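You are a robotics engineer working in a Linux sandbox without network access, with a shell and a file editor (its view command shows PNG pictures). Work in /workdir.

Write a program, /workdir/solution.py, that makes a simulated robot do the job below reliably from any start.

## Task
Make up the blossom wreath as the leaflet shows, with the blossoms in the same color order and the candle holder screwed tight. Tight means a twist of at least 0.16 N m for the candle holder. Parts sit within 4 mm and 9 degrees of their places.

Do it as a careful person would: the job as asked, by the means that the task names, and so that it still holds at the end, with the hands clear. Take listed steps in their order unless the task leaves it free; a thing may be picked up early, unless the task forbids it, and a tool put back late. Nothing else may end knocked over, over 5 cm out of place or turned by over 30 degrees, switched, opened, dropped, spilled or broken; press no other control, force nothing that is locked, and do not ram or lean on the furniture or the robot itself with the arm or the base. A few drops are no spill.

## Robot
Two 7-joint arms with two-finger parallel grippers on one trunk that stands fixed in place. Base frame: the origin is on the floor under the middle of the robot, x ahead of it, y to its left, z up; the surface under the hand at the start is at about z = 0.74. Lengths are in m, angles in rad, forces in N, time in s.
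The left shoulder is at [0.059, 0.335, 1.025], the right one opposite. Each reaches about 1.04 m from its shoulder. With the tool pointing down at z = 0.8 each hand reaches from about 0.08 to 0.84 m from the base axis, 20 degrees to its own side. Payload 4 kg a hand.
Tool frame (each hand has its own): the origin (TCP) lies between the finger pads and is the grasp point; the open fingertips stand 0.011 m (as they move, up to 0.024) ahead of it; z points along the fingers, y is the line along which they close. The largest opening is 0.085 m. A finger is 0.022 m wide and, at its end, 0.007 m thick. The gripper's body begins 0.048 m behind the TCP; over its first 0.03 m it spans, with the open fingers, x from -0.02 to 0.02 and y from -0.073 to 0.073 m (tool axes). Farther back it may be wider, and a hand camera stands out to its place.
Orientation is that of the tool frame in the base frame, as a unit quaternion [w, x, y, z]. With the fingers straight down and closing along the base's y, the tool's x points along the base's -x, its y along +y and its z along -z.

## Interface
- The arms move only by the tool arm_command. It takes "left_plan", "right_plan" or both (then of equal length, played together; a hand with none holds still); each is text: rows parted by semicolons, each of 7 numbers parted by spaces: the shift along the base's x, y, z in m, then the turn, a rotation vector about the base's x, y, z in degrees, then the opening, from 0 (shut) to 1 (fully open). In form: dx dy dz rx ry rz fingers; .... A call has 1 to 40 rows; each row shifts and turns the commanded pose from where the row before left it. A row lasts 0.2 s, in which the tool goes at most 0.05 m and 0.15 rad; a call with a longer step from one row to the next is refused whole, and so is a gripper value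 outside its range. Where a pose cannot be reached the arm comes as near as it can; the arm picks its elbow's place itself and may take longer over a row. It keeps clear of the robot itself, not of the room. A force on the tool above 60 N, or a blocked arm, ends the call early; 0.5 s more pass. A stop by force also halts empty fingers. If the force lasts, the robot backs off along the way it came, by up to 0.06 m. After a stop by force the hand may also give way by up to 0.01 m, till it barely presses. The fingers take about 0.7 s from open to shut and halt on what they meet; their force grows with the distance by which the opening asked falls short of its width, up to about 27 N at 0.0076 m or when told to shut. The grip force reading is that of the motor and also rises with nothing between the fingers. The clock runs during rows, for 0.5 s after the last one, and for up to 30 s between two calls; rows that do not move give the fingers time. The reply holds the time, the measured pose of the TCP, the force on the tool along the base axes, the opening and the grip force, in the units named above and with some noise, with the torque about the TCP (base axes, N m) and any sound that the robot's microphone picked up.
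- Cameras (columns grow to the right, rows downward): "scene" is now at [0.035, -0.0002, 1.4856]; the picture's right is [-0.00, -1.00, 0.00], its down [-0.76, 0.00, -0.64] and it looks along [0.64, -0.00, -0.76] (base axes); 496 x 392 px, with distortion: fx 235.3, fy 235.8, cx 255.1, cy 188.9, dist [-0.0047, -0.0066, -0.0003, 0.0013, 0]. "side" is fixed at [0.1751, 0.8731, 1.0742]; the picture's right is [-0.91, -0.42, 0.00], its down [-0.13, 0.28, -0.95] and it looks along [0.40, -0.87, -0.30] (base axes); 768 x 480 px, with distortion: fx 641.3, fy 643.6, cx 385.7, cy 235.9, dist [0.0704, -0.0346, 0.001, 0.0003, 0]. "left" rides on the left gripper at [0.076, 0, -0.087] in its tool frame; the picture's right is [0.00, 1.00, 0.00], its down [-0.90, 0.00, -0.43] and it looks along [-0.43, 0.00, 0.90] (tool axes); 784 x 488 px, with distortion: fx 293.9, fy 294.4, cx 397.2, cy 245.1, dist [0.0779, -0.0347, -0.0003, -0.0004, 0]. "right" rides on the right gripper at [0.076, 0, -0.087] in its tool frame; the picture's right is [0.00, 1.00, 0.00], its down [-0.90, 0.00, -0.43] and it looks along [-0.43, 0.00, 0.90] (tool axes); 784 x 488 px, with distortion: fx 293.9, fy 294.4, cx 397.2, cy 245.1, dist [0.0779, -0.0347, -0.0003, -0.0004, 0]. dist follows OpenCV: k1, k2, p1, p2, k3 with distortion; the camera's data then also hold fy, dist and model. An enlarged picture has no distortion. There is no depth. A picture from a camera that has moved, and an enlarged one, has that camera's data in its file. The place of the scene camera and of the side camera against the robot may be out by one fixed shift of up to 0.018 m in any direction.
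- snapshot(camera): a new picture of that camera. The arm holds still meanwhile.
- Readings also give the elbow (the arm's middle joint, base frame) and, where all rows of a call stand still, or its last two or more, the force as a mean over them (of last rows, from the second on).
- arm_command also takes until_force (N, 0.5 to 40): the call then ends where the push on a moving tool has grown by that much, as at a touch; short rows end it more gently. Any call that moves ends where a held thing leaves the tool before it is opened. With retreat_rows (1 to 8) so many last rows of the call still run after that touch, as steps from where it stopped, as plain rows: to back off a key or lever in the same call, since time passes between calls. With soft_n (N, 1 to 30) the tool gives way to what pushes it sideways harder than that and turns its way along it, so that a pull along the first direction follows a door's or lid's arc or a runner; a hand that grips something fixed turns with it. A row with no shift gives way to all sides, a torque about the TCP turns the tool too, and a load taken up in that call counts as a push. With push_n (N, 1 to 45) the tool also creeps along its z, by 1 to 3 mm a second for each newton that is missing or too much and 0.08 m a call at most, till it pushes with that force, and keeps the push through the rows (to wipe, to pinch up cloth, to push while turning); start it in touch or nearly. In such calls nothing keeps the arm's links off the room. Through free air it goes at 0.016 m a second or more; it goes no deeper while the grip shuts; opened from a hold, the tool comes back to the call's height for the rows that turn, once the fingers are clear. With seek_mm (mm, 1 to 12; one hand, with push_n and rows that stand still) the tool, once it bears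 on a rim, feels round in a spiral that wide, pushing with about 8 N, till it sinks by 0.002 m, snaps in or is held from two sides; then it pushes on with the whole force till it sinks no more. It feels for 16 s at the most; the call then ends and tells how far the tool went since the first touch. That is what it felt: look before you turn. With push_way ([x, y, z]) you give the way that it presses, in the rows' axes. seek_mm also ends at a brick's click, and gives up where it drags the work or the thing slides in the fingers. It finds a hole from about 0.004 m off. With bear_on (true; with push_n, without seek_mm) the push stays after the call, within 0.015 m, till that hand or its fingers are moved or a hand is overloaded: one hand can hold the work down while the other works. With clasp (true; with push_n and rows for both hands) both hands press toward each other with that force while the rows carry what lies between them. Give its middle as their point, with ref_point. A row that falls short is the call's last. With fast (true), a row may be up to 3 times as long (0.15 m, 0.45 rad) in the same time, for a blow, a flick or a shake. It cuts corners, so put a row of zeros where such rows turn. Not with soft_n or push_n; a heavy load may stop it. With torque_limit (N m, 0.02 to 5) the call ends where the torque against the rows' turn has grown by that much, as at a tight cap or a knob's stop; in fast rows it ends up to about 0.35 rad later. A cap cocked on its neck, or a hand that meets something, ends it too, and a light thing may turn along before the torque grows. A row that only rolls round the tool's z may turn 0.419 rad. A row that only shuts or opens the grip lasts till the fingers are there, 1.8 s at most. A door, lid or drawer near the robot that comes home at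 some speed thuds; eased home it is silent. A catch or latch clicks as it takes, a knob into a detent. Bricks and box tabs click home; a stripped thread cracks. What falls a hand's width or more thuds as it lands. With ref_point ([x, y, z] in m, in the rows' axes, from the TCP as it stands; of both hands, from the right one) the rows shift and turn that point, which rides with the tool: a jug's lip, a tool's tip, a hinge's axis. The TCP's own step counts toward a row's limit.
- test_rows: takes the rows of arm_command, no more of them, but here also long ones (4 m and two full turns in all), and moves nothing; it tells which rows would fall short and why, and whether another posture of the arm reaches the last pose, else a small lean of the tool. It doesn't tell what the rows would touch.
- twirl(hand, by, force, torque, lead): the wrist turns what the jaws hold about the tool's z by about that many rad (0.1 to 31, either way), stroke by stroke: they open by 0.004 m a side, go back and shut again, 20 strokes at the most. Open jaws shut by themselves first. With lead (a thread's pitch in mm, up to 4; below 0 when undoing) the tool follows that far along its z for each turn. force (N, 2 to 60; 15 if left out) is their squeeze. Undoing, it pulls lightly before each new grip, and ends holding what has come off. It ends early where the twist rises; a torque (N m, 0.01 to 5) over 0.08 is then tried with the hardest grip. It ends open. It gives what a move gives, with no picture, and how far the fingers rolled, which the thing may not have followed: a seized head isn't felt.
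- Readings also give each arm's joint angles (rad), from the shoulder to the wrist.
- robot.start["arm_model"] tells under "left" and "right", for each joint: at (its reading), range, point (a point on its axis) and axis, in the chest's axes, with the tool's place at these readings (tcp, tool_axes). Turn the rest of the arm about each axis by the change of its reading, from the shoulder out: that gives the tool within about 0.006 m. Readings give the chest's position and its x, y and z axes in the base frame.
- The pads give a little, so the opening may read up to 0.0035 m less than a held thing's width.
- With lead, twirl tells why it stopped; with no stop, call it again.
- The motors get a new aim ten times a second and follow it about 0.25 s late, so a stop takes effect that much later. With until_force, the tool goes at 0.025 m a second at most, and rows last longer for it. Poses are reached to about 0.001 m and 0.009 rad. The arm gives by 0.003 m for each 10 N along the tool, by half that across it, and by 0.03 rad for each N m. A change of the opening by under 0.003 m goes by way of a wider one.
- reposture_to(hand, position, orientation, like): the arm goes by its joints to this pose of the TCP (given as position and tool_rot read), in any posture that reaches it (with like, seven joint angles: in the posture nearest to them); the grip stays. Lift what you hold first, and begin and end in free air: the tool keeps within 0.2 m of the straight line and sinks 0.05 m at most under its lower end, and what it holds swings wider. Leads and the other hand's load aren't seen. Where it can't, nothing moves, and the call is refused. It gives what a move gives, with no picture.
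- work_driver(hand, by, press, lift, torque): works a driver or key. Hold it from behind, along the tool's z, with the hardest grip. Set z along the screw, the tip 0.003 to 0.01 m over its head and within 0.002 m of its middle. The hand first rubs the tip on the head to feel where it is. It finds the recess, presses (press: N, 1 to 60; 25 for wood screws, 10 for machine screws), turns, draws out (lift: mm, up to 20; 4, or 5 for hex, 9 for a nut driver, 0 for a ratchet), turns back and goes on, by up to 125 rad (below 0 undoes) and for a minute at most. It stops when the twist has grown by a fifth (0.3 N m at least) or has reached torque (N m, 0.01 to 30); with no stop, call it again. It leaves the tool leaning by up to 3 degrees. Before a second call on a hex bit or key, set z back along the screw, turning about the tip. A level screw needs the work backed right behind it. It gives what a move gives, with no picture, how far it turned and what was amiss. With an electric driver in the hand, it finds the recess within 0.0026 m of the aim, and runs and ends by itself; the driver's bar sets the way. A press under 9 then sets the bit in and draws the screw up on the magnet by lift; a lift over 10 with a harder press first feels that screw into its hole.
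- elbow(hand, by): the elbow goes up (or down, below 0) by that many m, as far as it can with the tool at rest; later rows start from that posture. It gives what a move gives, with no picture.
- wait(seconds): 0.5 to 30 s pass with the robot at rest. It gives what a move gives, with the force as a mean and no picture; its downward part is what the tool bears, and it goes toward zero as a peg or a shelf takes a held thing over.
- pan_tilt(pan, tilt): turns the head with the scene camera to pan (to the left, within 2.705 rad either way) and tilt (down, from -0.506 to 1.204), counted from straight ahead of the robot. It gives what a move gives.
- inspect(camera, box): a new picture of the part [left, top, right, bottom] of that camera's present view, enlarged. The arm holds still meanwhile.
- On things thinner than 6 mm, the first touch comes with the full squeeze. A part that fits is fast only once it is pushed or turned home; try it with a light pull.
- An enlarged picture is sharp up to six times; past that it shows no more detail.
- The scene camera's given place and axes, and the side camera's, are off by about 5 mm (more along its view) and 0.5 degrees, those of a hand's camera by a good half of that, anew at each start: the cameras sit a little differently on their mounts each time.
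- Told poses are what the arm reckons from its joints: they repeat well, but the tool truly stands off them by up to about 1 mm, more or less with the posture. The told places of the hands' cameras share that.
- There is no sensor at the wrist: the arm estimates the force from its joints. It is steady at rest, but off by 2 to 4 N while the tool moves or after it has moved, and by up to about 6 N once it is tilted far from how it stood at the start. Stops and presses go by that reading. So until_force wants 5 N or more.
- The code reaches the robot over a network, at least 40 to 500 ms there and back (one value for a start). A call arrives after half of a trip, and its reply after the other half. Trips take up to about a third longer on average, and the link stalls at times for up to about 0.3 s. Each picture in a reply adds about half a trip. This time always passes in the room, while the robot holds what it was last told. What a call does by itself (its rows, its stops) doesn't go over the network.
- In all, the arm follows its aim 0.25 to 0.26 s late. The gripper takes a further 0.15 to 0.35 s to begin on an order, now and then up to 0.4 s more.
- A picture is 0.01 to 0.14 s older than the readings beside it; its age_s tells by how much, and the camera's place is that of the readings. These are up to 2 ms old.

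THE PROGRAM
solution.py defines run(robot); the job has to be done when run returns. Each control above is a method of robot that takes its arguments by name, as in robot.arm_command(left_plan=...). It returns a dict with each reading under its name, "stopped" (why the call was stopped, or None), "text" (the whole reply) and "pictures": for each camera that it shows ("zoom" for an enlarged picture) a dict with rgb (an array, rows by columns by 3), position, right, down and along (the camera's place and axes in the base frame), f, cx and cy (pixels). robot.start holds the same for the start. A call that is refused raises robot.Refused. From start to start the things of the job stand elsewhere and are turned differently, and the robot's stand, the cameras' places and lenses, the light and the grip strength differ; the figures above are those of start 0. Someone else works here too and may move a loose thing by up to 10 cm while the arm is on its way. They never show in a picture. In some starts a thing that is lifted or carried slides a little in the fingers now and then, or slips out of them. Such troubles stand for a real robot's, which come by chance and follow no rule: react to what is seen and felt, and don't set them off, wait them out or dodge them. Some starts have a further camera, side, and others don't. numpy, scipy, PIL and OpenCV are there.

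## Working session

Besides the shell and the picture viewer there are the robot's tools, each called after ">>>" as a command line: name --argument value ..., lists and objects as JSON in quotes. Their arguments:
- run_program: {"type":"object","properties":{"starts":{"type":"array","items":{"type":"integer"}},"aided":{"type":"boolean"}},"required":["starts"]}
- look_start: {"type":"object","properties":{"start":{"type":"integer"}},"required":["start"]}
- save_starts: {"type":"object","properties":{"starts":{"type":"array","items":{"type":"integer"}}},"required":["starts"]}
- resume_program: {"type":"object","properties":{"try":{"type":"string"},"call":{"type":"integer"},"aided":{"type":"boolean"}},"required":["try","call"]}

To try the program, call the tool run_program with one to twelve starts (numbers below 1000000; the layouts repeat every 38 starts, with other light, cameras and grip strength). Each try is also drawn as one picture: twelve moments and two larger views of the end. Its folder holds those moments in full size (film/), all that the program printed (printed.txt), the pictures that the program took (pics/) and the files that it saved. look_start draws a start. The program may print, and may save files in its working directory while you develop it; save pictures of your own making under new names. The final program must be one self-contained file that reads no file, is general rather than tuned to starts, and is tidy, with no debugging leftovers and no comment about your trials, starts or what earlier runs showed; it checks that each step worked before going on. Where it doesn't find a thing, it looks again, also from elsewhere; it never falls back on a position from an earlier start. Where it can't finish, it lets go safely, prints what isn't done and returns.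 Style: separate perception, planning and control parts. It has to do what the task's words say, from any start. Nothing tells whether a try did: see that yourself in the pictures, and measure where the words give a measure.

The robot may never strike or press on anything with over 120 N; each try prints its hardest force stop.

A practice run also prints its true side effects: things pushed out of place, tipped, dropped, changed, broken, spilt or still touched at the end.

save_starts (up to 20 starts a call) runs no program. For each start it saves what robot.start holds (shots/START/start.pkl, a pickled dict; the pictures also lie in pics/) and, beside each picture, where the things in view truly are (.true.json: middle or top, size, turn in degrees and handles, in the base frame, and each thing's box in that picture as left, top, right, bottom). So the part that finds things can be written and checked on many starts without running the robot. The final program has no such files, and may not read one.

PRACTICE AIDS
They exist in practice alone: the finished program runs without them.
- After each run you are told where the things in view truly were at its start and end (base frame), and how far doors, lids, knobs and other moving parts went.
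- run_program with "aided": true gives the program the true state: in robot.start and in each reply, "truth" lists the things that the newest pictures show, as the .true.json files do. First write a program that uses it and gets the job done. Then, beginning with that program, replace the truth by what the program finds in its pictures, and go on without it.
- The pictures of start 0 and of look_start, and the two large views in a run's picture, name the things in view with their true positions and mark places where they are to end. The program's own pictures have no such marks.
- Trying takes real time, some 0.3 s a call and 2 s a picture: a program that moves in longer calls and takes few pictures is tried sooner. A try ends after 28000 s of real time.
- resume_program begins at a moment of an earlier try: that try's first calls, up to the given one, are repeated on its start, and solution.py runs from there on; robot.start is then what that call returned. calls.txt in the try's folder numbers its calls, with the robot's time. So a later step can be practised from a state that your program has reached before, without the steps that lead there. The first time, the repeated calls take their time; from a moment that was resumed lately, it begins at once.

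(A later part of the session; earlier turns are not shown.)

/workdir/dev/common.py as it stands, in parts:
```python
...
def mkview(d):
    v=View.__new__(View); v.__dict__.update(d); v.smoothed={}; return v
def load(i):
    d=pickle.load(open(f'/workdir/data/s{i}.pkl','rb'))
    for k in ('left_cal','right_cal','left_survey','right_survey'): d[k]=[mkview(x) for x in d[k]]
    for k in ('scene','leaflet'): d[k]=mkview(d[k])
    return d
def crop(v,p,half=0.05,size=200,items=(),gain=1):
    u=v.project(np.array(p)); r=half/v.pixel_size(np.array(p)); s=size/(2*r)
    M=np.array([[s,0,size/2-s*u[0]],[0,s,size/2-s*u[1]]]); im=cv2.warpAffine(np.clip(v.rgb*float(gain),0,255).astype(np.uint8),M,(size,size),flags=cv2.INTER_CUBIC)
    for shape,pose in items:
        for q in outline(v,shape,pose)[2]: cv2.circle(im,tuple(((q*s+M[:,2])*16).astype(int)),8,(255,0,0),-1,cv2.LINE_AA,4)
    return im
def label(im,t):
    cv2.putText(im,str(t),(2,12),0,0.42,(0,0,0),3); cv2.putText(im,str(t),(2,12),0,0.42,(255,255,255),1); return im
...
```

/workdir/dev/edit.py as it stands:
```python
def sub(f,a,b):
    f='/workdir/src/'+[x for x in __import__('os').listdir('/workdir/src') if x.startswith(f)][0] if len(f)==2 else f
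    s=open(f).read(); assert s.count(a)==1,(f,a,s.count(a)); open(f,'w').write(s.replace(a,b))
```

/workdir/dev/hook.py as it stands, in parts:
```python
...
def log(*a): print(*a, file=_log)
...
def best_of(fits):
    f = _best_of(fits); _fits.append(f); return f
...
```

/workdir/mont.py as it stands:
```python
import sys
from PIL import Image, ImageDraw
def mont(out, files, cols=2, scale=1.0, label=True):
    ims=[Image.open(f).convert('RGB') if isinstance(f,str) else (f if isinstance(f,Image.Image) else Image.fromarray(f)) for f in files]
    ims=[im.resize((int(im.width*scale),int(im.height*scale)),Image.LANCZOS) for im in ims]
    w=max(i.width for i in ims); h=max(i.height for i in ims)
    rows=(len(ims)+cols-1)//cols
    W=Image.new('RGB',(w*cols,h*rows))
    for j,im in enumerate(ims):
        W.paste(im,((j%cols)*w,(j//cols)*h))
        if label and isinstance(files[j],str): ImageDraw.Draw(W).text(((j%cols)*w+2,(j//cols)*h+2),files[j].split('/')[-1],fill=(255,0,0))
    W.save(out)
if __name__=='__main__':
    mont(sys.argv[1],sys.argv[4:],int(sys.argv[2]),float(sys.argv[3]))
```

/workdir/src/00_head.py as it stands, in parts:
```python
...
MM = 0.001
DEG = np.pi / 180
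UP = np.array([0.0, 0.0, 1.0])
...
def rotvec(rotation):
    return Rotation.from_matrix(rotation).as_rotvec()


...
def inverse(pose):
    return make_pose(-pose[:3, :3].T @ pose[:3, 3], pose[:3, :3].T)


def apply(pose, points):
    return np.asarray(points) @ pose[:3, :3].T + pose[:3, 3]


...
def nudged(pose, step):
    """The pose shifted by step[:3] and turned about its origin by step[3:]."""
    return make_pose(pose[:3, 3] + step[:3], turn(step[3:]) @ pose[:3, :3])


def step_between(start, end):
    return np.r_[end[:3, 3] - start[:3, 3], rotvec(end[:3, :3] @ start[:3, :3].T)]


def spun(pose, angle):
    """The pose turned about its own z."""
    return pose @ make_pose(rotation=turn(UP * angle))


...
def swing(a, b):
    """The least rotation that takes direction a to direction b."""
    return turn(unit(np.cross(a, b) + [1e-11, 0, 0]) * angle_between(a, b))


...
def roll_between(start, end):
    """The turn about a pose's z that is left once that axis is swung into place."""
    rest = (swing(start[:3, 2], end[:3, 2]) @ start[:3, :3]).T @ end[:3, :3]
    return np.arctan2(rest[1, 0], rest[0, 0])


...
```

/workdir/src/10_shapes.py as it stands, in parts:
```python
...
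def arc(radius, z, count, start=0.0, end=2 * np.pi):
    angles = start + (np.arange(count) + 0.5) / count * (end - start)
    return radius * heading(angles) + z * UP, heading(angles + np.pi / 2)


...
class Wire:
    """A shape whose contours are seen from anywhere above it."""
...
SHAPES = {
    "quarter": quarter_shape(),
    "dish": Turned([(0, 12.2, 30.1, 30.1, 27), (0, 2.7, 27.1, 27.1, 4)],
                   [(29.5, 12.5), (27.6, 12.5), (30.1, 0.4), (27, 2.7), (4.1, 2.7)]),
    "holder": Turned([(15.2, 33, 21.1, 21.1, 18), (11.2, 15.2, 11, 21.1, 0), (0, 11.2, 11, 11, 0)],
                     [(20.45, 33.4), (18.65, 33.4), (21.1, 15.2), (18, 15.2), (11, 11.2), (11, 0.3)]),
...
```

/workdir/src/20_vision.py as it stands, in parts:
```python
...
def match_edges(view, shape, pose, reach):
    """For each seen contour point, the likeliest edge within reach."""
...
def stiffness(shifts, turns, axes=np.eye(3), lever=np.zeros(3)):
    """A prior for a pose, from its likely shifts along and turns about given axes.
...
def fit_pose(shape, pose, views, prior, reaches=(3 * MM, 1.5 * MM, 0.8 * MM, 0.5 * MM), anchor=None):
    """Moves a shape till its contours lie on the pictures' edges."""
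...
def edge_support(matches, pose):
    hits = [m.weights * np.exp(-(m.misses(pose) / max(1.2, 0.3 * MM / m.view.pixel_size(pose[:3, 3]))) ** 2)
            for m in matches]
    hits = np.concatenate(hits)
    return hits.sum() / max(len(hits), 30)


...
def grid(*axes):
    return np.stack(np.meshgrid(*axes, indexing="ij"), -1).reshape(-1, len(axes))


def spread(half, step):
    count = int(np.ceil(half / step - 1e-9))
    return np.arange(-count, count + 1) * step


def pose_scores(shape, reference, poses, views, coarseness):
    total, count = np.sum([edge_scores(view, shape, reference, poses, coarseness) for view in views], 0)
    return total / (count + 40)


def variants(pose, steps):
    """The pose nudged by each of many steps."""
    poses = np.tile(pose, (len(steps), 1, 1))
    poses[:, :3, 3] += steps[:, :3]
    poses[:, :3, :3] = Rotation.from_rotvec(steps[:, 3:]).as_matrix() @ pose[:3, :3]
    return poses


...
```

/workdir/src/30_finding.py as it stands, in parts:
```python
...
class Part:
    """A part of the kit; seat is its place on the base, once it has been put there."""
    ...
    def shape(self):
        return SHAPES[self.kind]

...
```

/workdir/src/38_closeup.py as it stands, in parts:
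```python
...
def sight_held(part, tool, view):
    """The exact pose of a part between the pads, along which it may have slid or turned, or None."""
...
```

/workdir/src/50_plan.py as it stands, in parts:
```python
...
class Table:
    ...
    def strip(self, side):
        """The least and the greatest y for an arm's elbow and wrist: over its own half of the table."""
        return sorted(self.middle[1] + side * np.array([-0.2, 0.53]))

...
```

View /workdir/v/b.png

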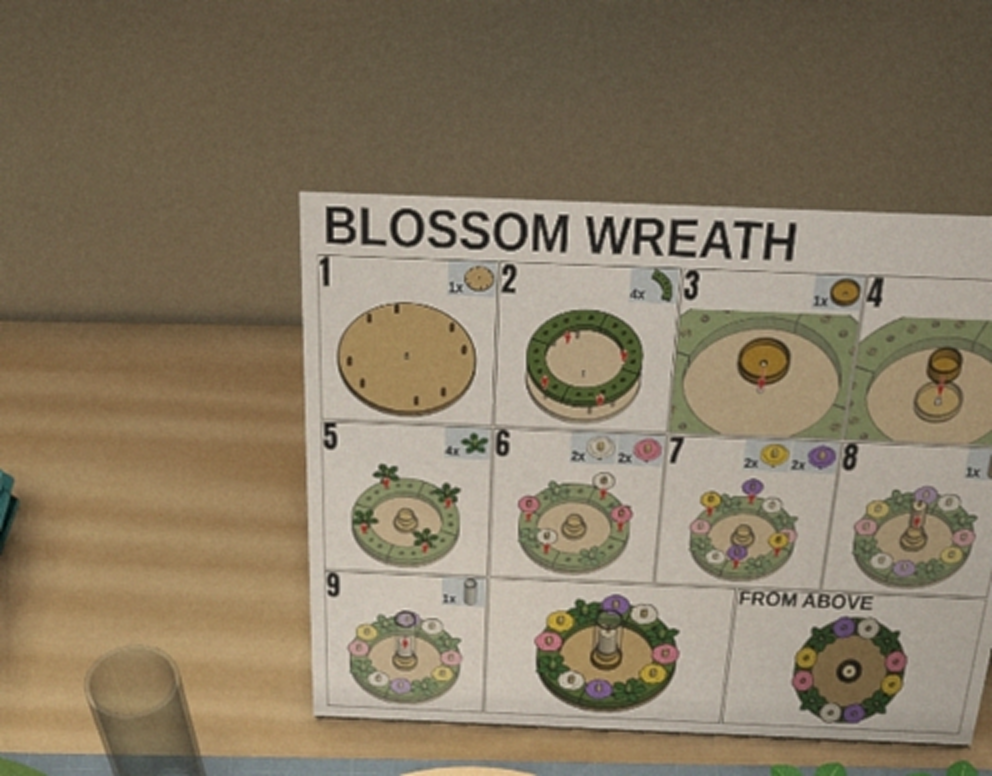

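```bash
cd /workdir && cat >> dev/common.py <<'E'
def shot(run,n,name='*'):
    f=sorted(glob.glob(f'/workdir/runs/{run}/{int(n):04d}_{name}.pkl'))[0]; lab,pose,fit,d,extra=pickle.load(open(f,'rb')); v=mkview(d)
    g=glob.glob(f'/workdir/runs/{run}/pics/{int(n):03d}_*.png'); v.rgb=np.ascontiguousarray(cv2.imread(g[0])[...,::-1]); v.clear=np.unpackbits(v.clear).reshape(v.rgb.shape[:2])
    return lab,pose,fit,v,extra
E
ls runs/021_start4/pics | wc -l; cat > dev/t3.py <<'E'
exec(open('dev/common.py').read())
ims=[]
for run in ('021_start4','021_start5','021_start1'):
  for f in sorted(glob.glob(f'runs/{run}/0*_*.pkl')):
    n=int(f.split('/')[-1][:4]); lab,pose,fit,v,_=shot(run,n)
    if 'holder' in lab:
        W=Wire([arc(18*MM,z*MM,24) for z in (15.2,19.2)]); ims.append(label(crop(v,apply(fit,0.025*UP),0.028,330,[(W,fit)],1.5),f[-16:]))
mont('v/a.png',ims,4)
E
python dev/t3.py
```

```text
240Traceback (most recent call last):
  File "/workdir/dev/t3.py", line 5, in <module>
    n=int(f.split('/')[-1][:4]); lab,pose,fit,v,_=shot(run,n)
                                                  ~~~~^^^^^^^
  File "<string>", line 41, in shot
IndexError: list index out of range
```

View /workdir/v/a.png

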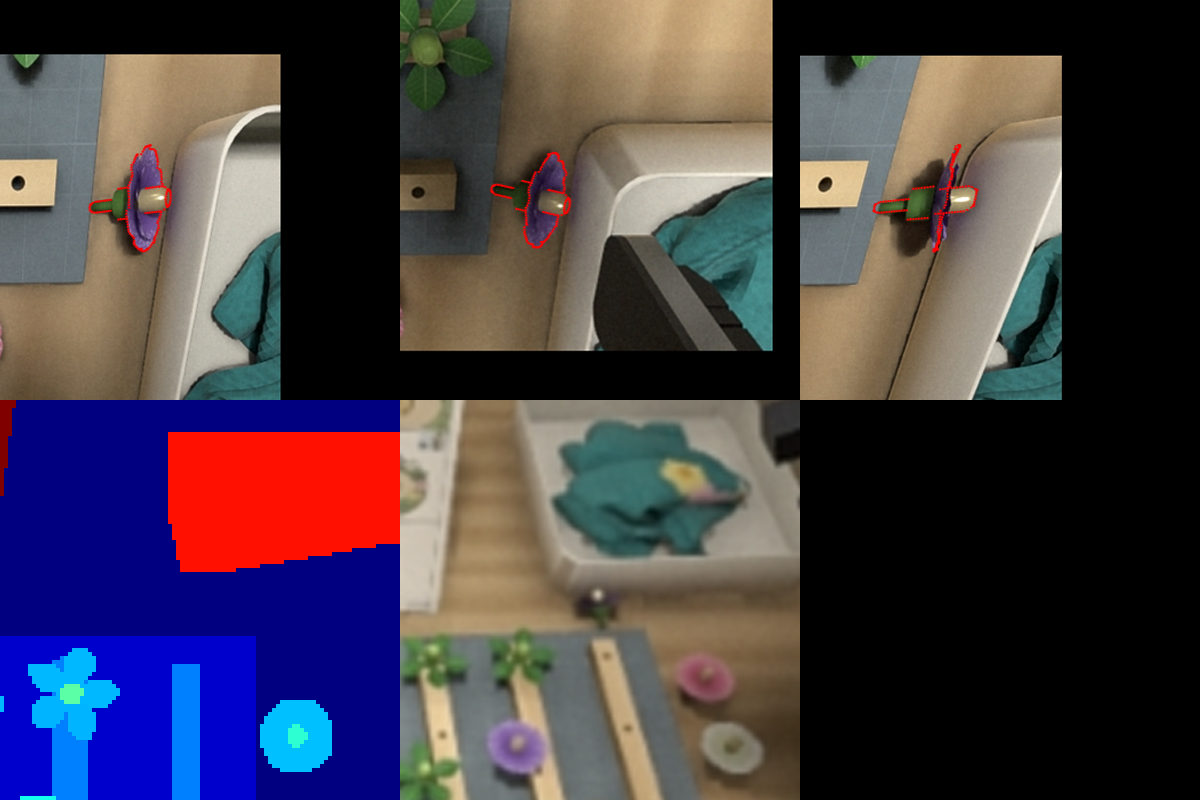

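```bash
cd /workdir && ls runs/021_start4/pics | grep png | tr '\n' ' ' | cut -c1-900; echo; ls runs/021_start4/*.pkl | head -8; du -sh runs/021_start4; df -h . | tail -1; cat runs/021_start4/pics/*true.json 2>/dev/null | grep -o '"name": "[a-z ]*"' | sort | uniq -c
```

```text
000_left.png 000_right.png 000_scene.png 000_side.png 004_zoom.png 006_zoom.png 009_zoom.png 011_zoom.png 014_zoom.png 016_zoom.png 018_zoom.png 021_zoom.png 023_zoom.png 025_zoom.png 029_zoom.png 032_zoom.png 034_zoom.png 037_zoom.png 039_zoom.png 042_zoom.png 044_zoom.png 046_zoom.png 049_zoom.png 051_zoom.png 053_scene.png 054_zoom.png 057_zoom.png 064_zoom.png 066_zoom.png 073_zoom.png 076_zoom.png 083_zoom.png 084_zoom.png 091_zoom.png 094_zoom.png 101_zoom.png 102_zoom.png 109_zoom.png 111_zoom.png 118_zoom.png 119_zoom.png 126_zoom.png 128_zoom.png 135_zoom.png 136_zoom.png 143_zoom.png 145_zoom.png 152_zoom.png 153_zoom.png 160_zoom.png 177_zoom.png 180_zoom.png 186_zoom.png 187_zoom.png 194_zoom.png 196_zoom.png 203_zoom.png 204_zoom.png 210_zoom.png 212_zoom.png 219_zoom.png 220_zoom.png 226_zoom.png 228_zoom.png 235_zoom.png 236_zoom.png 242_zoom.png 244_zoom.png 251_zoom.png 

runs/021_start4/0047_lying.pkl
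runs/021_start4/0053_held.pkl
runs/021_start4/0054_fixed.pkl
runs/021_start4/0060_lying.pkl
runs/021_start4/0062_lying.pkl
runs/021_start4/0068_held.pkl
runs/021_start4/0069_fixed.pkl
runs/021_start4/0075_lying.pkl
74M	runs/021_start4
/dev/vda        252G  3.9G   78G   5% /
```

```bash
cd /workdir && python - <<'E'
exec(open('dev/edit.py').read())
sub('dev/common.py',"""    g=glob.glob(f'/workdir/runs/{run}/pics/{int(n):03d}_*.png'); v.rgb=np.ascontiguousarray(cv2.imread(g[0])[...,::-1]);""","""    calls=[l.split() for l in open(f'/workdir/runs/{run}/calls.txt')]; k=sum(1 for c in calls if c[0].isdigit() and int(c[0])<=int(n) and 'inspect' in c)
    g=sorted(glob.glob(f'/workdir/runs/{run}/pics/*_zoom.png'),key=lambda s:int(s.split('/')[-1].split('_')[0]))
    v.rgb=np.ascontiguousarray(cv2.imread(g[k-1])[...,::-1]);""")
E
python dev/t3.py
```

```text
(no output)
```

View /workdir/v/a.png

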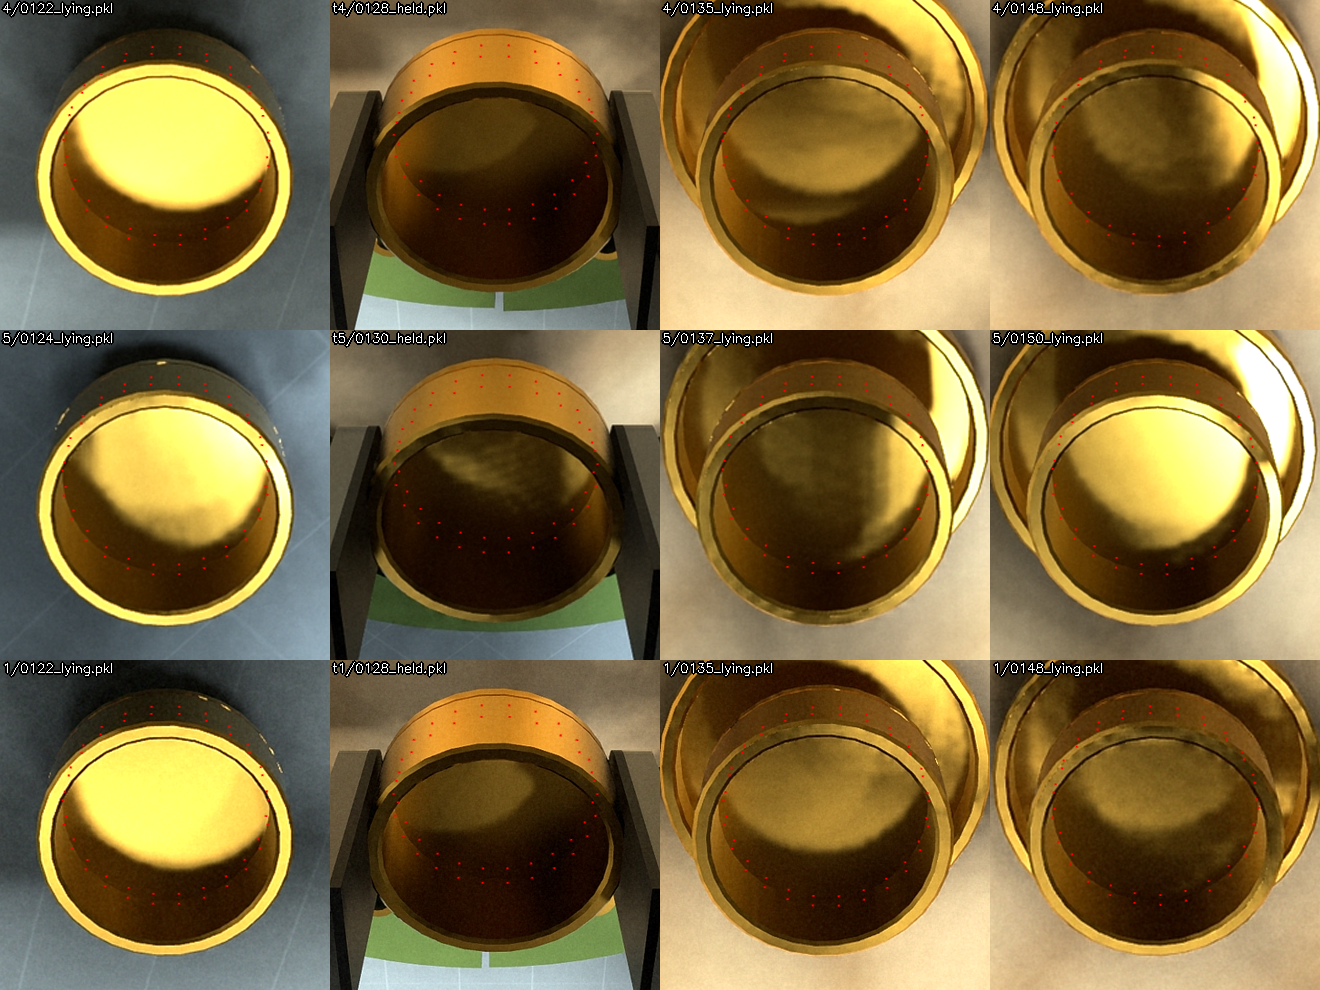

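```bash
cd /workdir && cat > dev/retries.py <<'E'
import sys,re,glob
for f in sorted(glob.glob(f'/workdir/runs/{sys.argv[1]}*/log.txt')):
    L=open(f).read().split('\n'); H=[i for i,l in enumerate(L) if 'sight_held' in l]
    for a,b in zip(H,H[1:]+[len(L)]):
        seg=L[a:b]; failed=not any('sight_lying' in l for l in seg)
        if (failed or locals().get('prev')) and not (len(sys.argv)>2 and re.search(sys.argv[2],seg[0])):
            print(f.split('/')[-2][4:],'FAIL' if failed else 'ok')
            k=[i for i,l in enumerate(seg) if 'until' in l]
            for l in [l for l in seg if 'held' in l or 'fixed' in l]+(seg[k[0]-1:k[0]+1] if k else []): print('  ',re.sub(r"\{.*\}|\(.* hand\)|sight_| \d\.\ds","",l.strip())[:130])
        prev=failed
E
python dev/retries.py 021 "candle|quarter"
```

```text
start1 FAIL
   held #232 white blossom sup 0.44 d[ 0.8 -0.  -1.1  0.5 -0.3  4. ] tilt 0.7 at [636.  -54.6 810.8] 
   fixed #233  sup 0.63 d[ 0.6 -0.2  0.  -0.   0.  -0.3] tilt 0.0 at [565.7 -48.6 762.2] 
   #235 t532.1 r 4  p[674.8 -77.8 843.8] F[0.7 1.  1.5] o12.7 g32
   #236 t534.0 r 10  p[675.3 -77.5 838.7] F[1.5 1.6 1.9] o12.5 g32 stopped in row 6 
start1 ok
   held #240 white blossom sup 0.74 d[0.2 0.3 0.5 1.3 0.7 5.4] tilt 1.7 at [637.7 -51.6 813.2] 
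   fixed #241  sup 0.63 d[-0.2  0.2  0.  -0.   0.   0. ] tilt 0.0 at [565.5 -48.3 762.2] 
   #243 t542.6 r 4  p[673.7 -76.  842.6] F[-0.3 -0.6  2.3] o12.5 g32
   #244 t545.2 r 10  p[674.2 -75.4 823.1] F[-1.1  0.7  7.8] o12.5 g32
start1 FAIL
   held #393 clear glass sup 0.28 d[-4.7 -3.6  1.3 -6.3  6.9 -2.7] tilt 9.3 at [591.4 -20.  893.7] 
   fixed #394  sup 0.79 d[ 0.2 -0.4  0.  -0.   0.   0. ] tilt 0.0 at [565.  -49.5 762.2] 
   #396 t808.8 l 4  p[556.3 -57.1 970.4] F[0.7 1.4 1.5] o51.2 g31
   #397 t810.3 l 40  p[556.  -58.  969.4] F[ 1.6  1.  -0.3] o51.2 g31 stopped in row 5 
start1 ok
   held #401 clear glass sup 0.39 d[  5.    3.1 -15.8   4.4  -5.3   1.1] tilt 6.8 at [599.8 -12.4 877.7] 
   fixed #402  sup 0.55 d[ 0.3 -0.1  0.   0.  -0.   0. ] tilt 0.0 at [565.3 -49.6 762.2] 
   #404 t818.0 l 4  p[563.5 -51.6 988.5] F[ 1.9  0.5 -1.9] o51.2 g31
   #405 t826.6 l 40  p[564.3 -51.5 890.6] F[2.  0.9 1.5] o51.2 g31
start2 FAIL
   held #128 brass holder sup 0.52 d[ 0.2 -0.1 -0.4  0.2 -1.4 -0.2] tilt 1.7 at [554.7 -27.7 806.4] 
   fixed #129  sup 0.69 d[ 0. -0.  0. -0. -0. -0.] tilt 0.0 at [515.  -50.  762.1] 
   #131 t258.8 l 4  p[515.6 -50.1 816.1] F[-0.5  0.5 -0.5] o40.3 g39
   #132 t260.7 l 8  p[515.4 -50.4 813. ] F[-1.   0.9  0.9] o40.3 g39 stopped in row 5 
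start2 ok
   held #136 brass holder sup 0.51 d[-0.5 -0.5  0.2 -1.   1.1  0. ] tilt 1.4 at [547.  -18.4 807.3] 
   fixed #137  sup 0.62 d[ 0.3 -0.2  0.  -0.  -0.  -0. ] tilt 0.0 at [515.3 -50.3 762.1] 
   #139 t269.5 l 4  p[516.  -49.6 816.7] F[-0.3  1.2 -0.1] o40.3 g39
   #140 t271.9 l 8  p[515.9 -49.4 805.5] F[-0.6  0.9  1.8] o40.3 g39 stopped in row 8 
start2 FAIL
   held #270 pink blossom sup 0.50 d[-0.8  1.1 -0.7  0.8  0.4  3.2] tilt 0.8 at [ 505.4 -136.5  810.6] 
   fixed #271  sup 0.60 d[ 0.8  0.1 -0.  -0.   0.   0.7] tilt 0.0 at [516.5 -50.  762.1] 
   #273 t638.9 r 4  p[ 547.5 -159.4  842.4] F[ 0.1 -2.6  1.6] o12.5 g39
   #274 t640.7 r 10  p[ 548.  -158.7  838.8] F[-1.9 -1.4  2.4] o12.5 g38 stopped in row 5 
start2 ok
   held #278 pink blossom sup 0.56 d[ 0.2  0.5 -0.1  0.7 -0.4  0.2] tilt 0.8 at [ 501.7 -157.6  812. ] 
   fixed #279  sup 0.69 d[-0.8 -0.  -0.  -0.   0.   0.2] tilt 0.0 at [515.7 -50.  762.1] 
   #281 t650.4 r 4  p[ 547.3 -159.3  842.9] F[-2.1 -1.4 -0.1] o12.5 g39
   #282 t653.5 r 10  p[ 547.  -159.6  823.1] F[-0.5 -2.5  1.6] o12.5 g39 stopped in row 10 
start4 FAIL
   held #223 white blossom sup 0.37 d[-1.5  1.6 -0.6  1.1  0.7 -0.8] tilt 1.2 at [385.  -50.6 811.9] 
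   fixed #224  sup 0.65 d[ 0.4  1.6 -0.  -0.   0.  -0.2] tilt 0.0 at [465.1 -48.1 761.8] 
   #226 t526.4 r 4  p[355.5 -19.9 843. ] F[ 2.2 -1.1 -0.9] o12.8 g29
   #227 t528.2 r 10  p[356.  -19.4 838.7] F[ 2.2 -1.2 -1.8] o12.4 g29 stopped in row 5 
start4 ok
   held #231 white blossom sup 0.54 d[ 1.   0.2 -0.2  0.5 -1.1  0.4] tilt 1.4 at [388.7 -51.  812.3] 
   fixed #232  sup 0.67 d[ 0.3 -0.2 -0.  -0.   0.  -0.1] tilt 0.0 at [465.5 -48.3 761.8] 
   #234 t537.1 r 4  p[356.5 -20.2 843.1] F[ 1.  -1.5 -1.8] o12.4 g29
   #235 t540.1 r 10  p[356.8 -19.7 823.1] F[ 2.4 -2.   2. ] o12.4 g29 stopped in row 10 
start5 FAIL
   held #264 pink blossom sup 0.39 d[-0.9  0.1  0.4 -0.2  2.3 -0. ] tilt 2.5 at [ 456.4 -182.1  812.2] 
   fixed #265  sup 0.65 d[-1.6 -0.9 -0.   0.  -0.   0.1] tilt 0.0 at [465.  -50.6 762.5] 
   #267 t586.1 r 4  p[ 494.5 -159.3  843.7] F[ 0.3 -0.6 -1.2] o12.5 g27
   #268 t587.7 r 10  p[ 495.1 -159.4  840.6] F[ 1.9 -1.9  0.9] o12.5 g27 stopped in row 5 
start5 FAIL
   held #272 pink blossom sup 0.49 d[ -3.5  -0.7  -1.3   3.2   1.  144.4] tilt 2.8 at [ 448.1 -172.5  810.7] 
   fixed #273  sup 0.62 d[ 0.3 -0.5 -0.   0.  -0.  -0.1] tilt 0.0 at [465.3 -51.1 762.5] 
   #275 t596.0 r 4  p[ 495.2 -159.7  844.8] F[ 1.8  0.8 -1.8] o12.0 g27
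   #276 t597.8 r 10  p[ 495.7 -159.5  839.6] F[ 0.7  0.2 -0.9] o12.0 g27 stopped in row 6 
start5 FAIL
   held #280 pink blossom sup 0.62 d[-1.4 -1.1  0.7 -2.1  2.2 -0.6] tilt 3.1 at [ 465.1 -196.4  813.8] 
   fixed #281  sup 0.68 d[ 1.1  0.4 -0.   0.  -0.  -0.4] tilt 0.0 at [466.4 -50.7 762.5] 
   #283 t606.4 r 4  p[ 493.7 -161.1  845.5] F[2.6 0.3 0.1] o12.0 g26
   #284 t608.2 r 10  p[ 494.8 -160.9  840. ] F[-0.1 -1.8 -0.8] o12.0 g27 stopped in row 6 
start5 FAIL
   held #288 pink blossom sup 0.64 d[-0.6 -0.7  0.2 -1.1  1.  -0.1] tilt 1.7 at [ 465.6 -196.6  812.9] 
   fixed #289  sup 0.67 d[-1.   0.3 -0.  -0.   0.   0.2] tilt 0.0 at [465.3 -50.4 762.5] 
   #291 t616.2 r 4  p[ 492.5 -160.2  844.9] F[-0.3 -1.3 -2.4] o12.0 g27
   #292 t618.0 r 10  p[ 494.  -159.3  840. ] F[ 2.2 -0.1  0.3] o12.0 g26 stopped in row 6 
start5 FAIL
   held #296 pink blossom sup 0.62 d[-0.8 -1.   0.2 -1.6  1.2  0.2] tilt 1.9 at [ 464.7 -197.   812.5] 
   fixed #297  sup 0.69 d[ 0.1 -0.1 -0.   0.  -0.  -0. ] tilt 0.0 at [465.4 -50.4 762.5] 
   #299 t626.0 r 4  p[ 491.5 -161.5  844.6] F[ 1.2 -0.7  0.4] o12.0 g27
   #300 t627.7 r 10  p[ 492.4 -161.5  839.2] F[1.8 0.  1.4] o12.0 g26 stopped in row 5 
start5 ok
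   held #304 pink blossom sup 0.62 d[ 0.  -0.2  0.1 -0.4  0.  -0.3] tilt 0.4 at [ 475.8 -201.8  813.1] 
   fixed #305  sup 0.68 d[-0.4  0.2  0.  -0.  -0.   0. ] tilt 0.0 at [465.1 -50.3 762.5] 
   #307 t635.7 r 4  p[ 493.3 -162.9  844.6] F[ 2.4 -1.3 -1.2] o12.0 g27
   #308 t638.3 r 10  p[ 493.  -162.2  823.8] F[ 0.7 -0.4  7.5] o12.0 g26
```

```bash
cd /workdir && cat > dev/show2.py <<'E'
exec(open('/workdir/dev/common.py').read())
ims=[]
for a in sys.argv[1:]:
    run,ns=a.split(':')
    for n in ns.split(','):
        lab,pose,fit,v,_=shot(run,n)
        if lab:
            S=SHAPES[lab.split()[1]]; h={'glass':0.07,'quarter':0.1,'candle':0.05}.get(lab.split()[1],0.038)
            ims.append(label(crop(v,apply(fit,S.skin.mean(0)),h,400,[(S,fit)],1.4),f'{run} {n}'))
        else: ims.append(label(cv2.resize(cv2.imread(glob.glob(f'runs/{run}/{int(n):04d}_*.jpg')[0])[:,148:636,::-1],(400,400),interpolation=cv2.INTER_AREA),f'{run} {n}'))
mont('v/a.png',ims,3)
E
python dev/show2.py 021_start1:232,393,401 021_start2:128,270 021_start4:223 021_start5:264,272 021_start3:99
```

```text
(no output)
```

View /workdir/v/a.png

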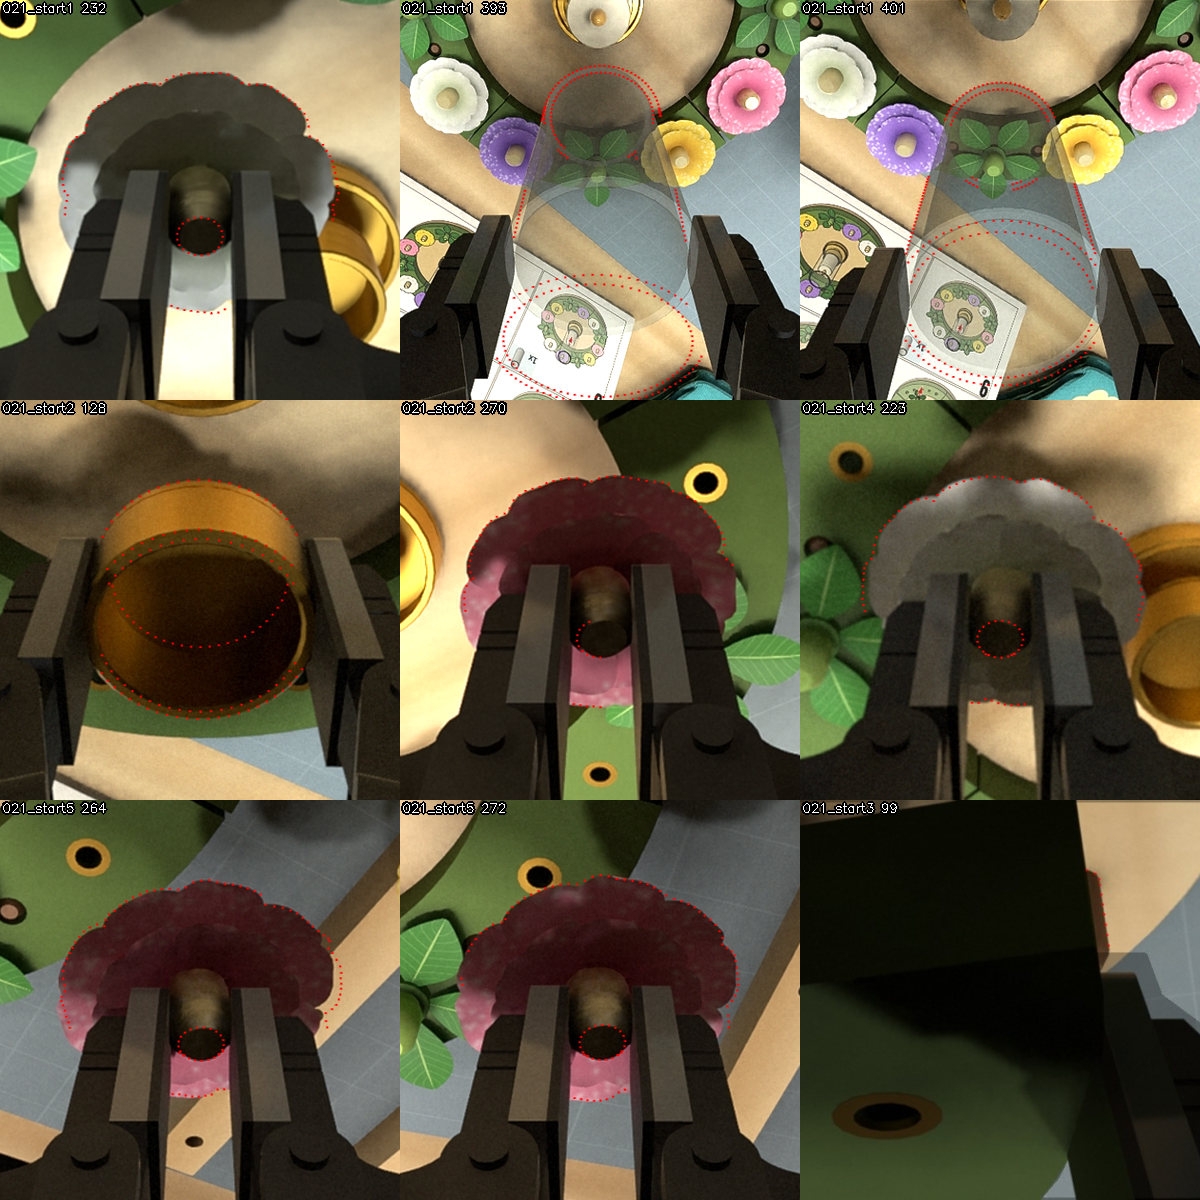

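```bash
cd /workdir && cat > dev/held_test.py <<'E'
exec(open('/workdir/dev/common.py').read())
from multiprocessing import Pool
def with_petals_matched(fit, views, prior):
    shape = SHAPES["blossom"]
    shifts = grid(*[spread(1.2 * MM, 0.6 * MM)] * 2, [0]) @ fit.pose[:3, :3].T
    poses = np.array([variants(spun(fit.pose, spin * DEG), np.pad(shifts, ((0, 0), (0, 3)))) for spin in range(0, 360, 3)])
    scores = pose_scores(shape, fit.pose, poses.reshape(-1, 4, 4), views, 0.25 * MM).reshape(10, -1)
    poses = poses.reshape(10, -1, 4, 4)[np.arange(10), scores.argmax(1)]
    fits=[fit_pose(shape, pose, views, prior, (MM, 0.7 * MM, 0.5 * MM)) for pose in poses]
    global ALL; ALL=sorted([round(f.support*100) for f in fits])[::-1][:3],int((scores.max(1)>scores.max(1)[np.argmax([f.support for f in fits])]).sum())
    return best_of(fits)
def sup(S,p,v): return edge_support([match_edges(v,S,p,0.0005)],p)
def job(a):
    run,n=a; lab,pose,fit,v,ex=shot(run,n); c,k=lab.split(); p=Part(k,c,pose); t=time.time(); r=sight_held(p,ex[0],v)
    if r is None: return f'{run} {n} {lab} NONE'
    R=ex[0][:3,:3]
    return f'{run[4:]} {n} {c[:2]} {sup(p.shape,fit,v):.2f}>{sup(p.shape,r,v):.2f} {ALL} tip-exp {((r[:3,3]-pose[:3,3])@R/MM).round(1)} tip-old {((r[:3,3]-fit[:3,3])@R/MM).round(1)} roll {roll_between(pose,r)/DEG:.0f} {time.time()-t:.1f}s'
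A=[(f.split('/')[-2],l.split('#')[1].split()[0]) for f in sorted(glob.glob(f'runs/{sys.argv[1]}*/log.txt')) for l in open(f) if 'sight_held' in l and sys.argv[2] in l]
print('\n'.join(Pool(2).map(job,A,1)))
E
python dev/held_test.py 021 blossom
```

```text
start1 217 wh 0.71>0.71 ([71, 71, 54], 0) tip-exp [0.5 0.  0.2] tip-old [0. 0. 0.] roll -1 0.6s
start1 232 wh 0.44>0.42 ([41, 40, 40], 1) tip-exp [ 0.6 -0.2  1.1] tip-old [-0.   0.1  0.1] roll 4 0.9s
start1 240 wh 0.74>0.74 ([74, 73, 57], 0) tip-exp [-0.  -0.4 -0.5] tip-old [0. 0. 0.] roll 5 0.4s
start1 255 pi 0.70>0.69 ([69, 69, 56], 0) tip-exp [-0.3 -0.7  1.1] tip-old [ 0.  0. -0.] roll -2 0.4s
start1 270 pi 0.75>0.75 ([75, 75, 61], 2) tip-exp [0.6 0.4 0.4] tip-old [0. 0. 0.] roll -0 0.5s
start1 285 ye 0.74>0.74 ([74, 73, 59], 0) tip-exp [ 0.1 -0.6  0.3] tip-old [0. 0. 0.] roll -0 0.3s
start1 300 ye 0.80>0.80 ([80, 79, 69], 0) tip-exp [0.7 0.4 0.8] tip-old [ 0. -0. -0.] roll -0 0.4s
start1 331 pu 0.72>0.72 ([72, 72, 69], 0) tip-exp [-0.3 -0.1  2. ] tip-old [0. 0. 0.] roll 1 0.3s
start1 346 pu 0.79>0.79 ([79, 78, 70], 0) tip-exp [-0.5  0.6  0.1] tip-old [0. 0. 0.] roll -1 0.3s
start2 225 wh 0.71>0.71 ([71, 70, 56], 0) tip-exp [-0.6 -0.5  0.4] tip-old [ 0. -0. -0.] roll -1 0.5s
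start2 240 wh 0.79>0.79 ([79, 79, 63], 1) tip-exp [ 0.1 -0.3  0. ] tip-old [0. 0. 0.] roll -1 0.4s
start2 255 pi 0.78>0.78 ([78, 78, 62], 1) tip-exp [-0.2 -0.6  0.7] tip-old [0. 0. 0.] roll 1 0.5s
start2 270 pi 0.50>0.55 ([55, 50, 47], 1) tip-exp [-1.1 -0.3  0.1] tip-old [ 0.1  0.3 -0.6] roll 147 0.4s
start2 278 pi 0.56>0.58 ([58, 58, 56], 3) tip-exp [0.  0.  0.3] tip-old [-0.2  0.5  0.2] roll 142 0.5s
start2 293 ye 0.74>0.72 ([72, 71, 60], 0) tip-exp [ 0.1  0.7 -0. ] tip-old [-0.  -0.1 -0. ] roll -1 0.3s
start2 308 ye 0.76>0.76 ([76, 66, 63], 0) tip-exp [-0.3 -0.1  0.8] tip-old [0. 0. 0.] roll 0 0.3s
start2 323 pu 0.70>0.70 ([70, 70, 60], 0) tip-exp [-0.1  0.6  2.2] tip-old [-0.1 -0.1  0.1] roll 1 0.5s
start2 338 pu 0.83>0.83 ([83, 81, 68], 0) tip-exp [ 0.4  0.2 -0. ] tip-old [0. 0. 0.] roll -0 0.4s
start4 223 wh 0.37>0.37 ([37, 35, 32], 1) tip-exp [2.2 0.1 0.6] tip-old [0. 0. 0.] roll -1 1.0s
start4 231 wh 0.54>0.54 ([54, 53, 39], 1) tip-exp [-0.6  0.8  0.2] tip-old [0. 0. 0.] roll 0 0.8s
start4 246 wh 0.53>0.53 ([52, 52, 45], 3) tip-exp [-0.2 -1.   0.5] tip-old [0. 0. 0.] roll -1 0.7s
start4 261 pi 0.74>0.74 ([74, 73, 54], 1) tip-exp [-1.2 -0.4  0.8] tip-old [0. 0. 0.] roll -2 0.4s
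start4 276 pi 0.71>0.71 ([72, 72, 57], 0) tip-exp [-0.7  0.8  1. ] tip-old [0. 0. 0.] roll 1 0.4s
start4 291 ye 0.71>0.71 ([72, 71, 57], 0) tip-exp [-0.3 -0.1  0.5] tip-old [0. 0. 0.] roll -1 0.4s
start4 306 ye 0.68>0.68 ([68, 68, 52], 0) tip-exp [-0.5  0.1  0.7] tip-old [0. 0. 0.] roll -1 0.3s
start4 321 pu 0.68>0.68 ([68, 67, 55], 0) tip-exp [0.7 0.6 0.9] tip-old [-0. -0.  0.] roll -3 0.3s
start4 336 pu 0.65>0.65 ([65, 65, 55], 0) tip-exp [ 2.6 -0.5  0.5] tip-old [0. 0. 0.] roll 4 0.4s
start5 219 wh 0.69>0.69 ([69, 68, 50], 0) tip-exp [ 0.3 -0.4  0.1] tip-old [0. 0. 0.] roll -0 0.3s
start5 234 wh 0.71>0.71 ([71, 71, 54], 0) tip-exp [ 0.3 -0.   0.9] tip-old [0. 0. 0.] roll 0 0.5s
start5 249 pi 0.65>0.65 ([65, 65, 57], 1) tip-exp [ 1.1 -0.5 -0.3] tip-old [0. 0. 0.] roll 1 0.5s
start5 264 pi 0.39>0.44 ([43, 40, 40], 4) tip-exp [-1. -0.  1.] tip-old [-0.2  0.5  1.2] roll -145 0.7s
start5 272 pi 0.48>0.48 ([48, 47, 47], 1) tip-exp [-1.7 -0.3  1.6] tip-old [ 1.6  0.  -0.2] roll -145 0.9s
start5 280 pi 0.62>0.63 ([63, 62, 55], 0) tip-exp [-1.9 -0.5 -0.6] tip-old [-0.1 -0.1 -0. ] roll -1 0.4s
start5 288 pi 0.64>0.64 ([64, 63, 55], 0) tip-exp [-0.9  0.  -0.1] tip-old [0. 0. 0.] roll -0 0.5s
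start5 296 pi 0.62>0.62 ([62, 61, 54], 0) tip-exp [-1.3  0.  -0.2] tip-old [0. 0. 0.] roll 0 0.4s
start5 304 pi 0.62>0.62 ([62, 60, 55], 0) tip-exp [-0.2  0.1 -0.1] tip-old [0. 0. 0.] roll -0 0.5s
start5 319 ye 0.70>0.70 ([71, 70, 50], 0) tip-exp [ 1.  -0.2  0.5] tip-old [0. 0. 0.] roll -0 0.4s
start5 334 ye 0.74>0.74 ([74, 74, 59], 1) tip-exp [-0.2  0.3  0.5] tip-old [ 0. -0. -0.] roll -0 0.5s
start5 349 pu 0.71>0.71 ([71, 71, 58], 0) tip-exp [-0.3  0.1  0.7] tip-old [0. 0. 0.] roll -0 0.5s
start5 364 pu 0.68>0.68 ([69, 68, 60], 0) tip-exp [ 0.1  0.4 -0. ] tip-old [0. 0. 0.] roll 0 0.4s
```

```bash
cd /workdir && cat > dev/t3.py <<'E'
exec(open('dev/held_test.py').read().split("def job")[0])
ims=[]; S=SHAPES['blossom']
for run,n in (('021_start1',232),('021_start4',223),('021_start5',264),('021_start2',270),('021_start5',272),('021_start4',246)):
    lab,pose,fit,v,ex=shot(run,n); R=ex[0][:3,:3]; fits=[]; rng=np.random.default_rng(0); prior=stiffness(3*MM,0.15,lever=0.032*UP)
    for k in range(30):
        w=rng.normal(size=3)*0.07; p=nudged(pose,np.r_[rng.normal(size=3)*MM-np.cross(w,0.032*UP),w]); f=fit_pose(S,p,[v],prior); fits.append(with_petals_matched(f,[v],prior))
    f=best_of(fits); d=step_between(pose,f.pose); print(run,n,np.sort([round(x.support,2) for x in fits])[::-4],(d[:3]@R/MM).round(1),(rotvec(swing(pose[:3,2],f.pose[:3,2]))@R/DEG).round(1),round(roll_between(pose,f.pose)/DEG), 'knob in tool',(apply(inverse(ex[0])@f.pose,0.039*UP)/MM).round(1))
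    ims.append(label(crop(v,apply(f.pose,S.skin.mean(0)),0.031,480,[(S,f.pose)],1.8),f'{run} {n}'))
mont('v/a.png',ims,3)
E
python dev/t3.py
```

```text
021_start1 232 [0.78 0.78 0.78 0.78 0.78 0.78 0.78 0.78] [ 1.2 -3.5  0.7] [5.3 0.6 0. ] 2 knob in tool [ 0.8  0.1 21.1]
021_start4 223 [0.65 0.65 0.64 0.64 0.64 0.64 0.64 0.28] [1.5 3.4 0.9] [-5.3  0.6 -0. ] 0 knob in tool [ 1.1 -0.2 21.3]
021_start5 264 [0.7 0.7 0.7 0.7 0.7 0.7 0.7 0.7] [-1.7 -4.5  0.2] [ 6.6 -2.7 -1.2] -1 knob in tool [ 2.6  0.  21.8]
021_start2 270 [0.74 0.73 0.73 0.73 0.73 0.73 0.73 0.58] [-0.9 -3.4  0.5] [ 5.  -0.5  0. ] 2 knob in tool [-0.6 -0.  20.8]
021_start5 272 [0.67 0.66 0.66 0.66 0.66 0.66 0.66 0.66] [-1.8 -3.7  0.2] [ 5.2 -2.2 -0.8] -1 knob in tool [ 2.7 -0.1 21.4]
021_start4 246 [0.64 0.64 0.64 0.64 0.64 0.64 0.63 0.63] [-0.2 -2.2  0.5] [ 3.2 -0.5  0. ] -1 knob in tool [ 0.2 -0.  20.7]
```

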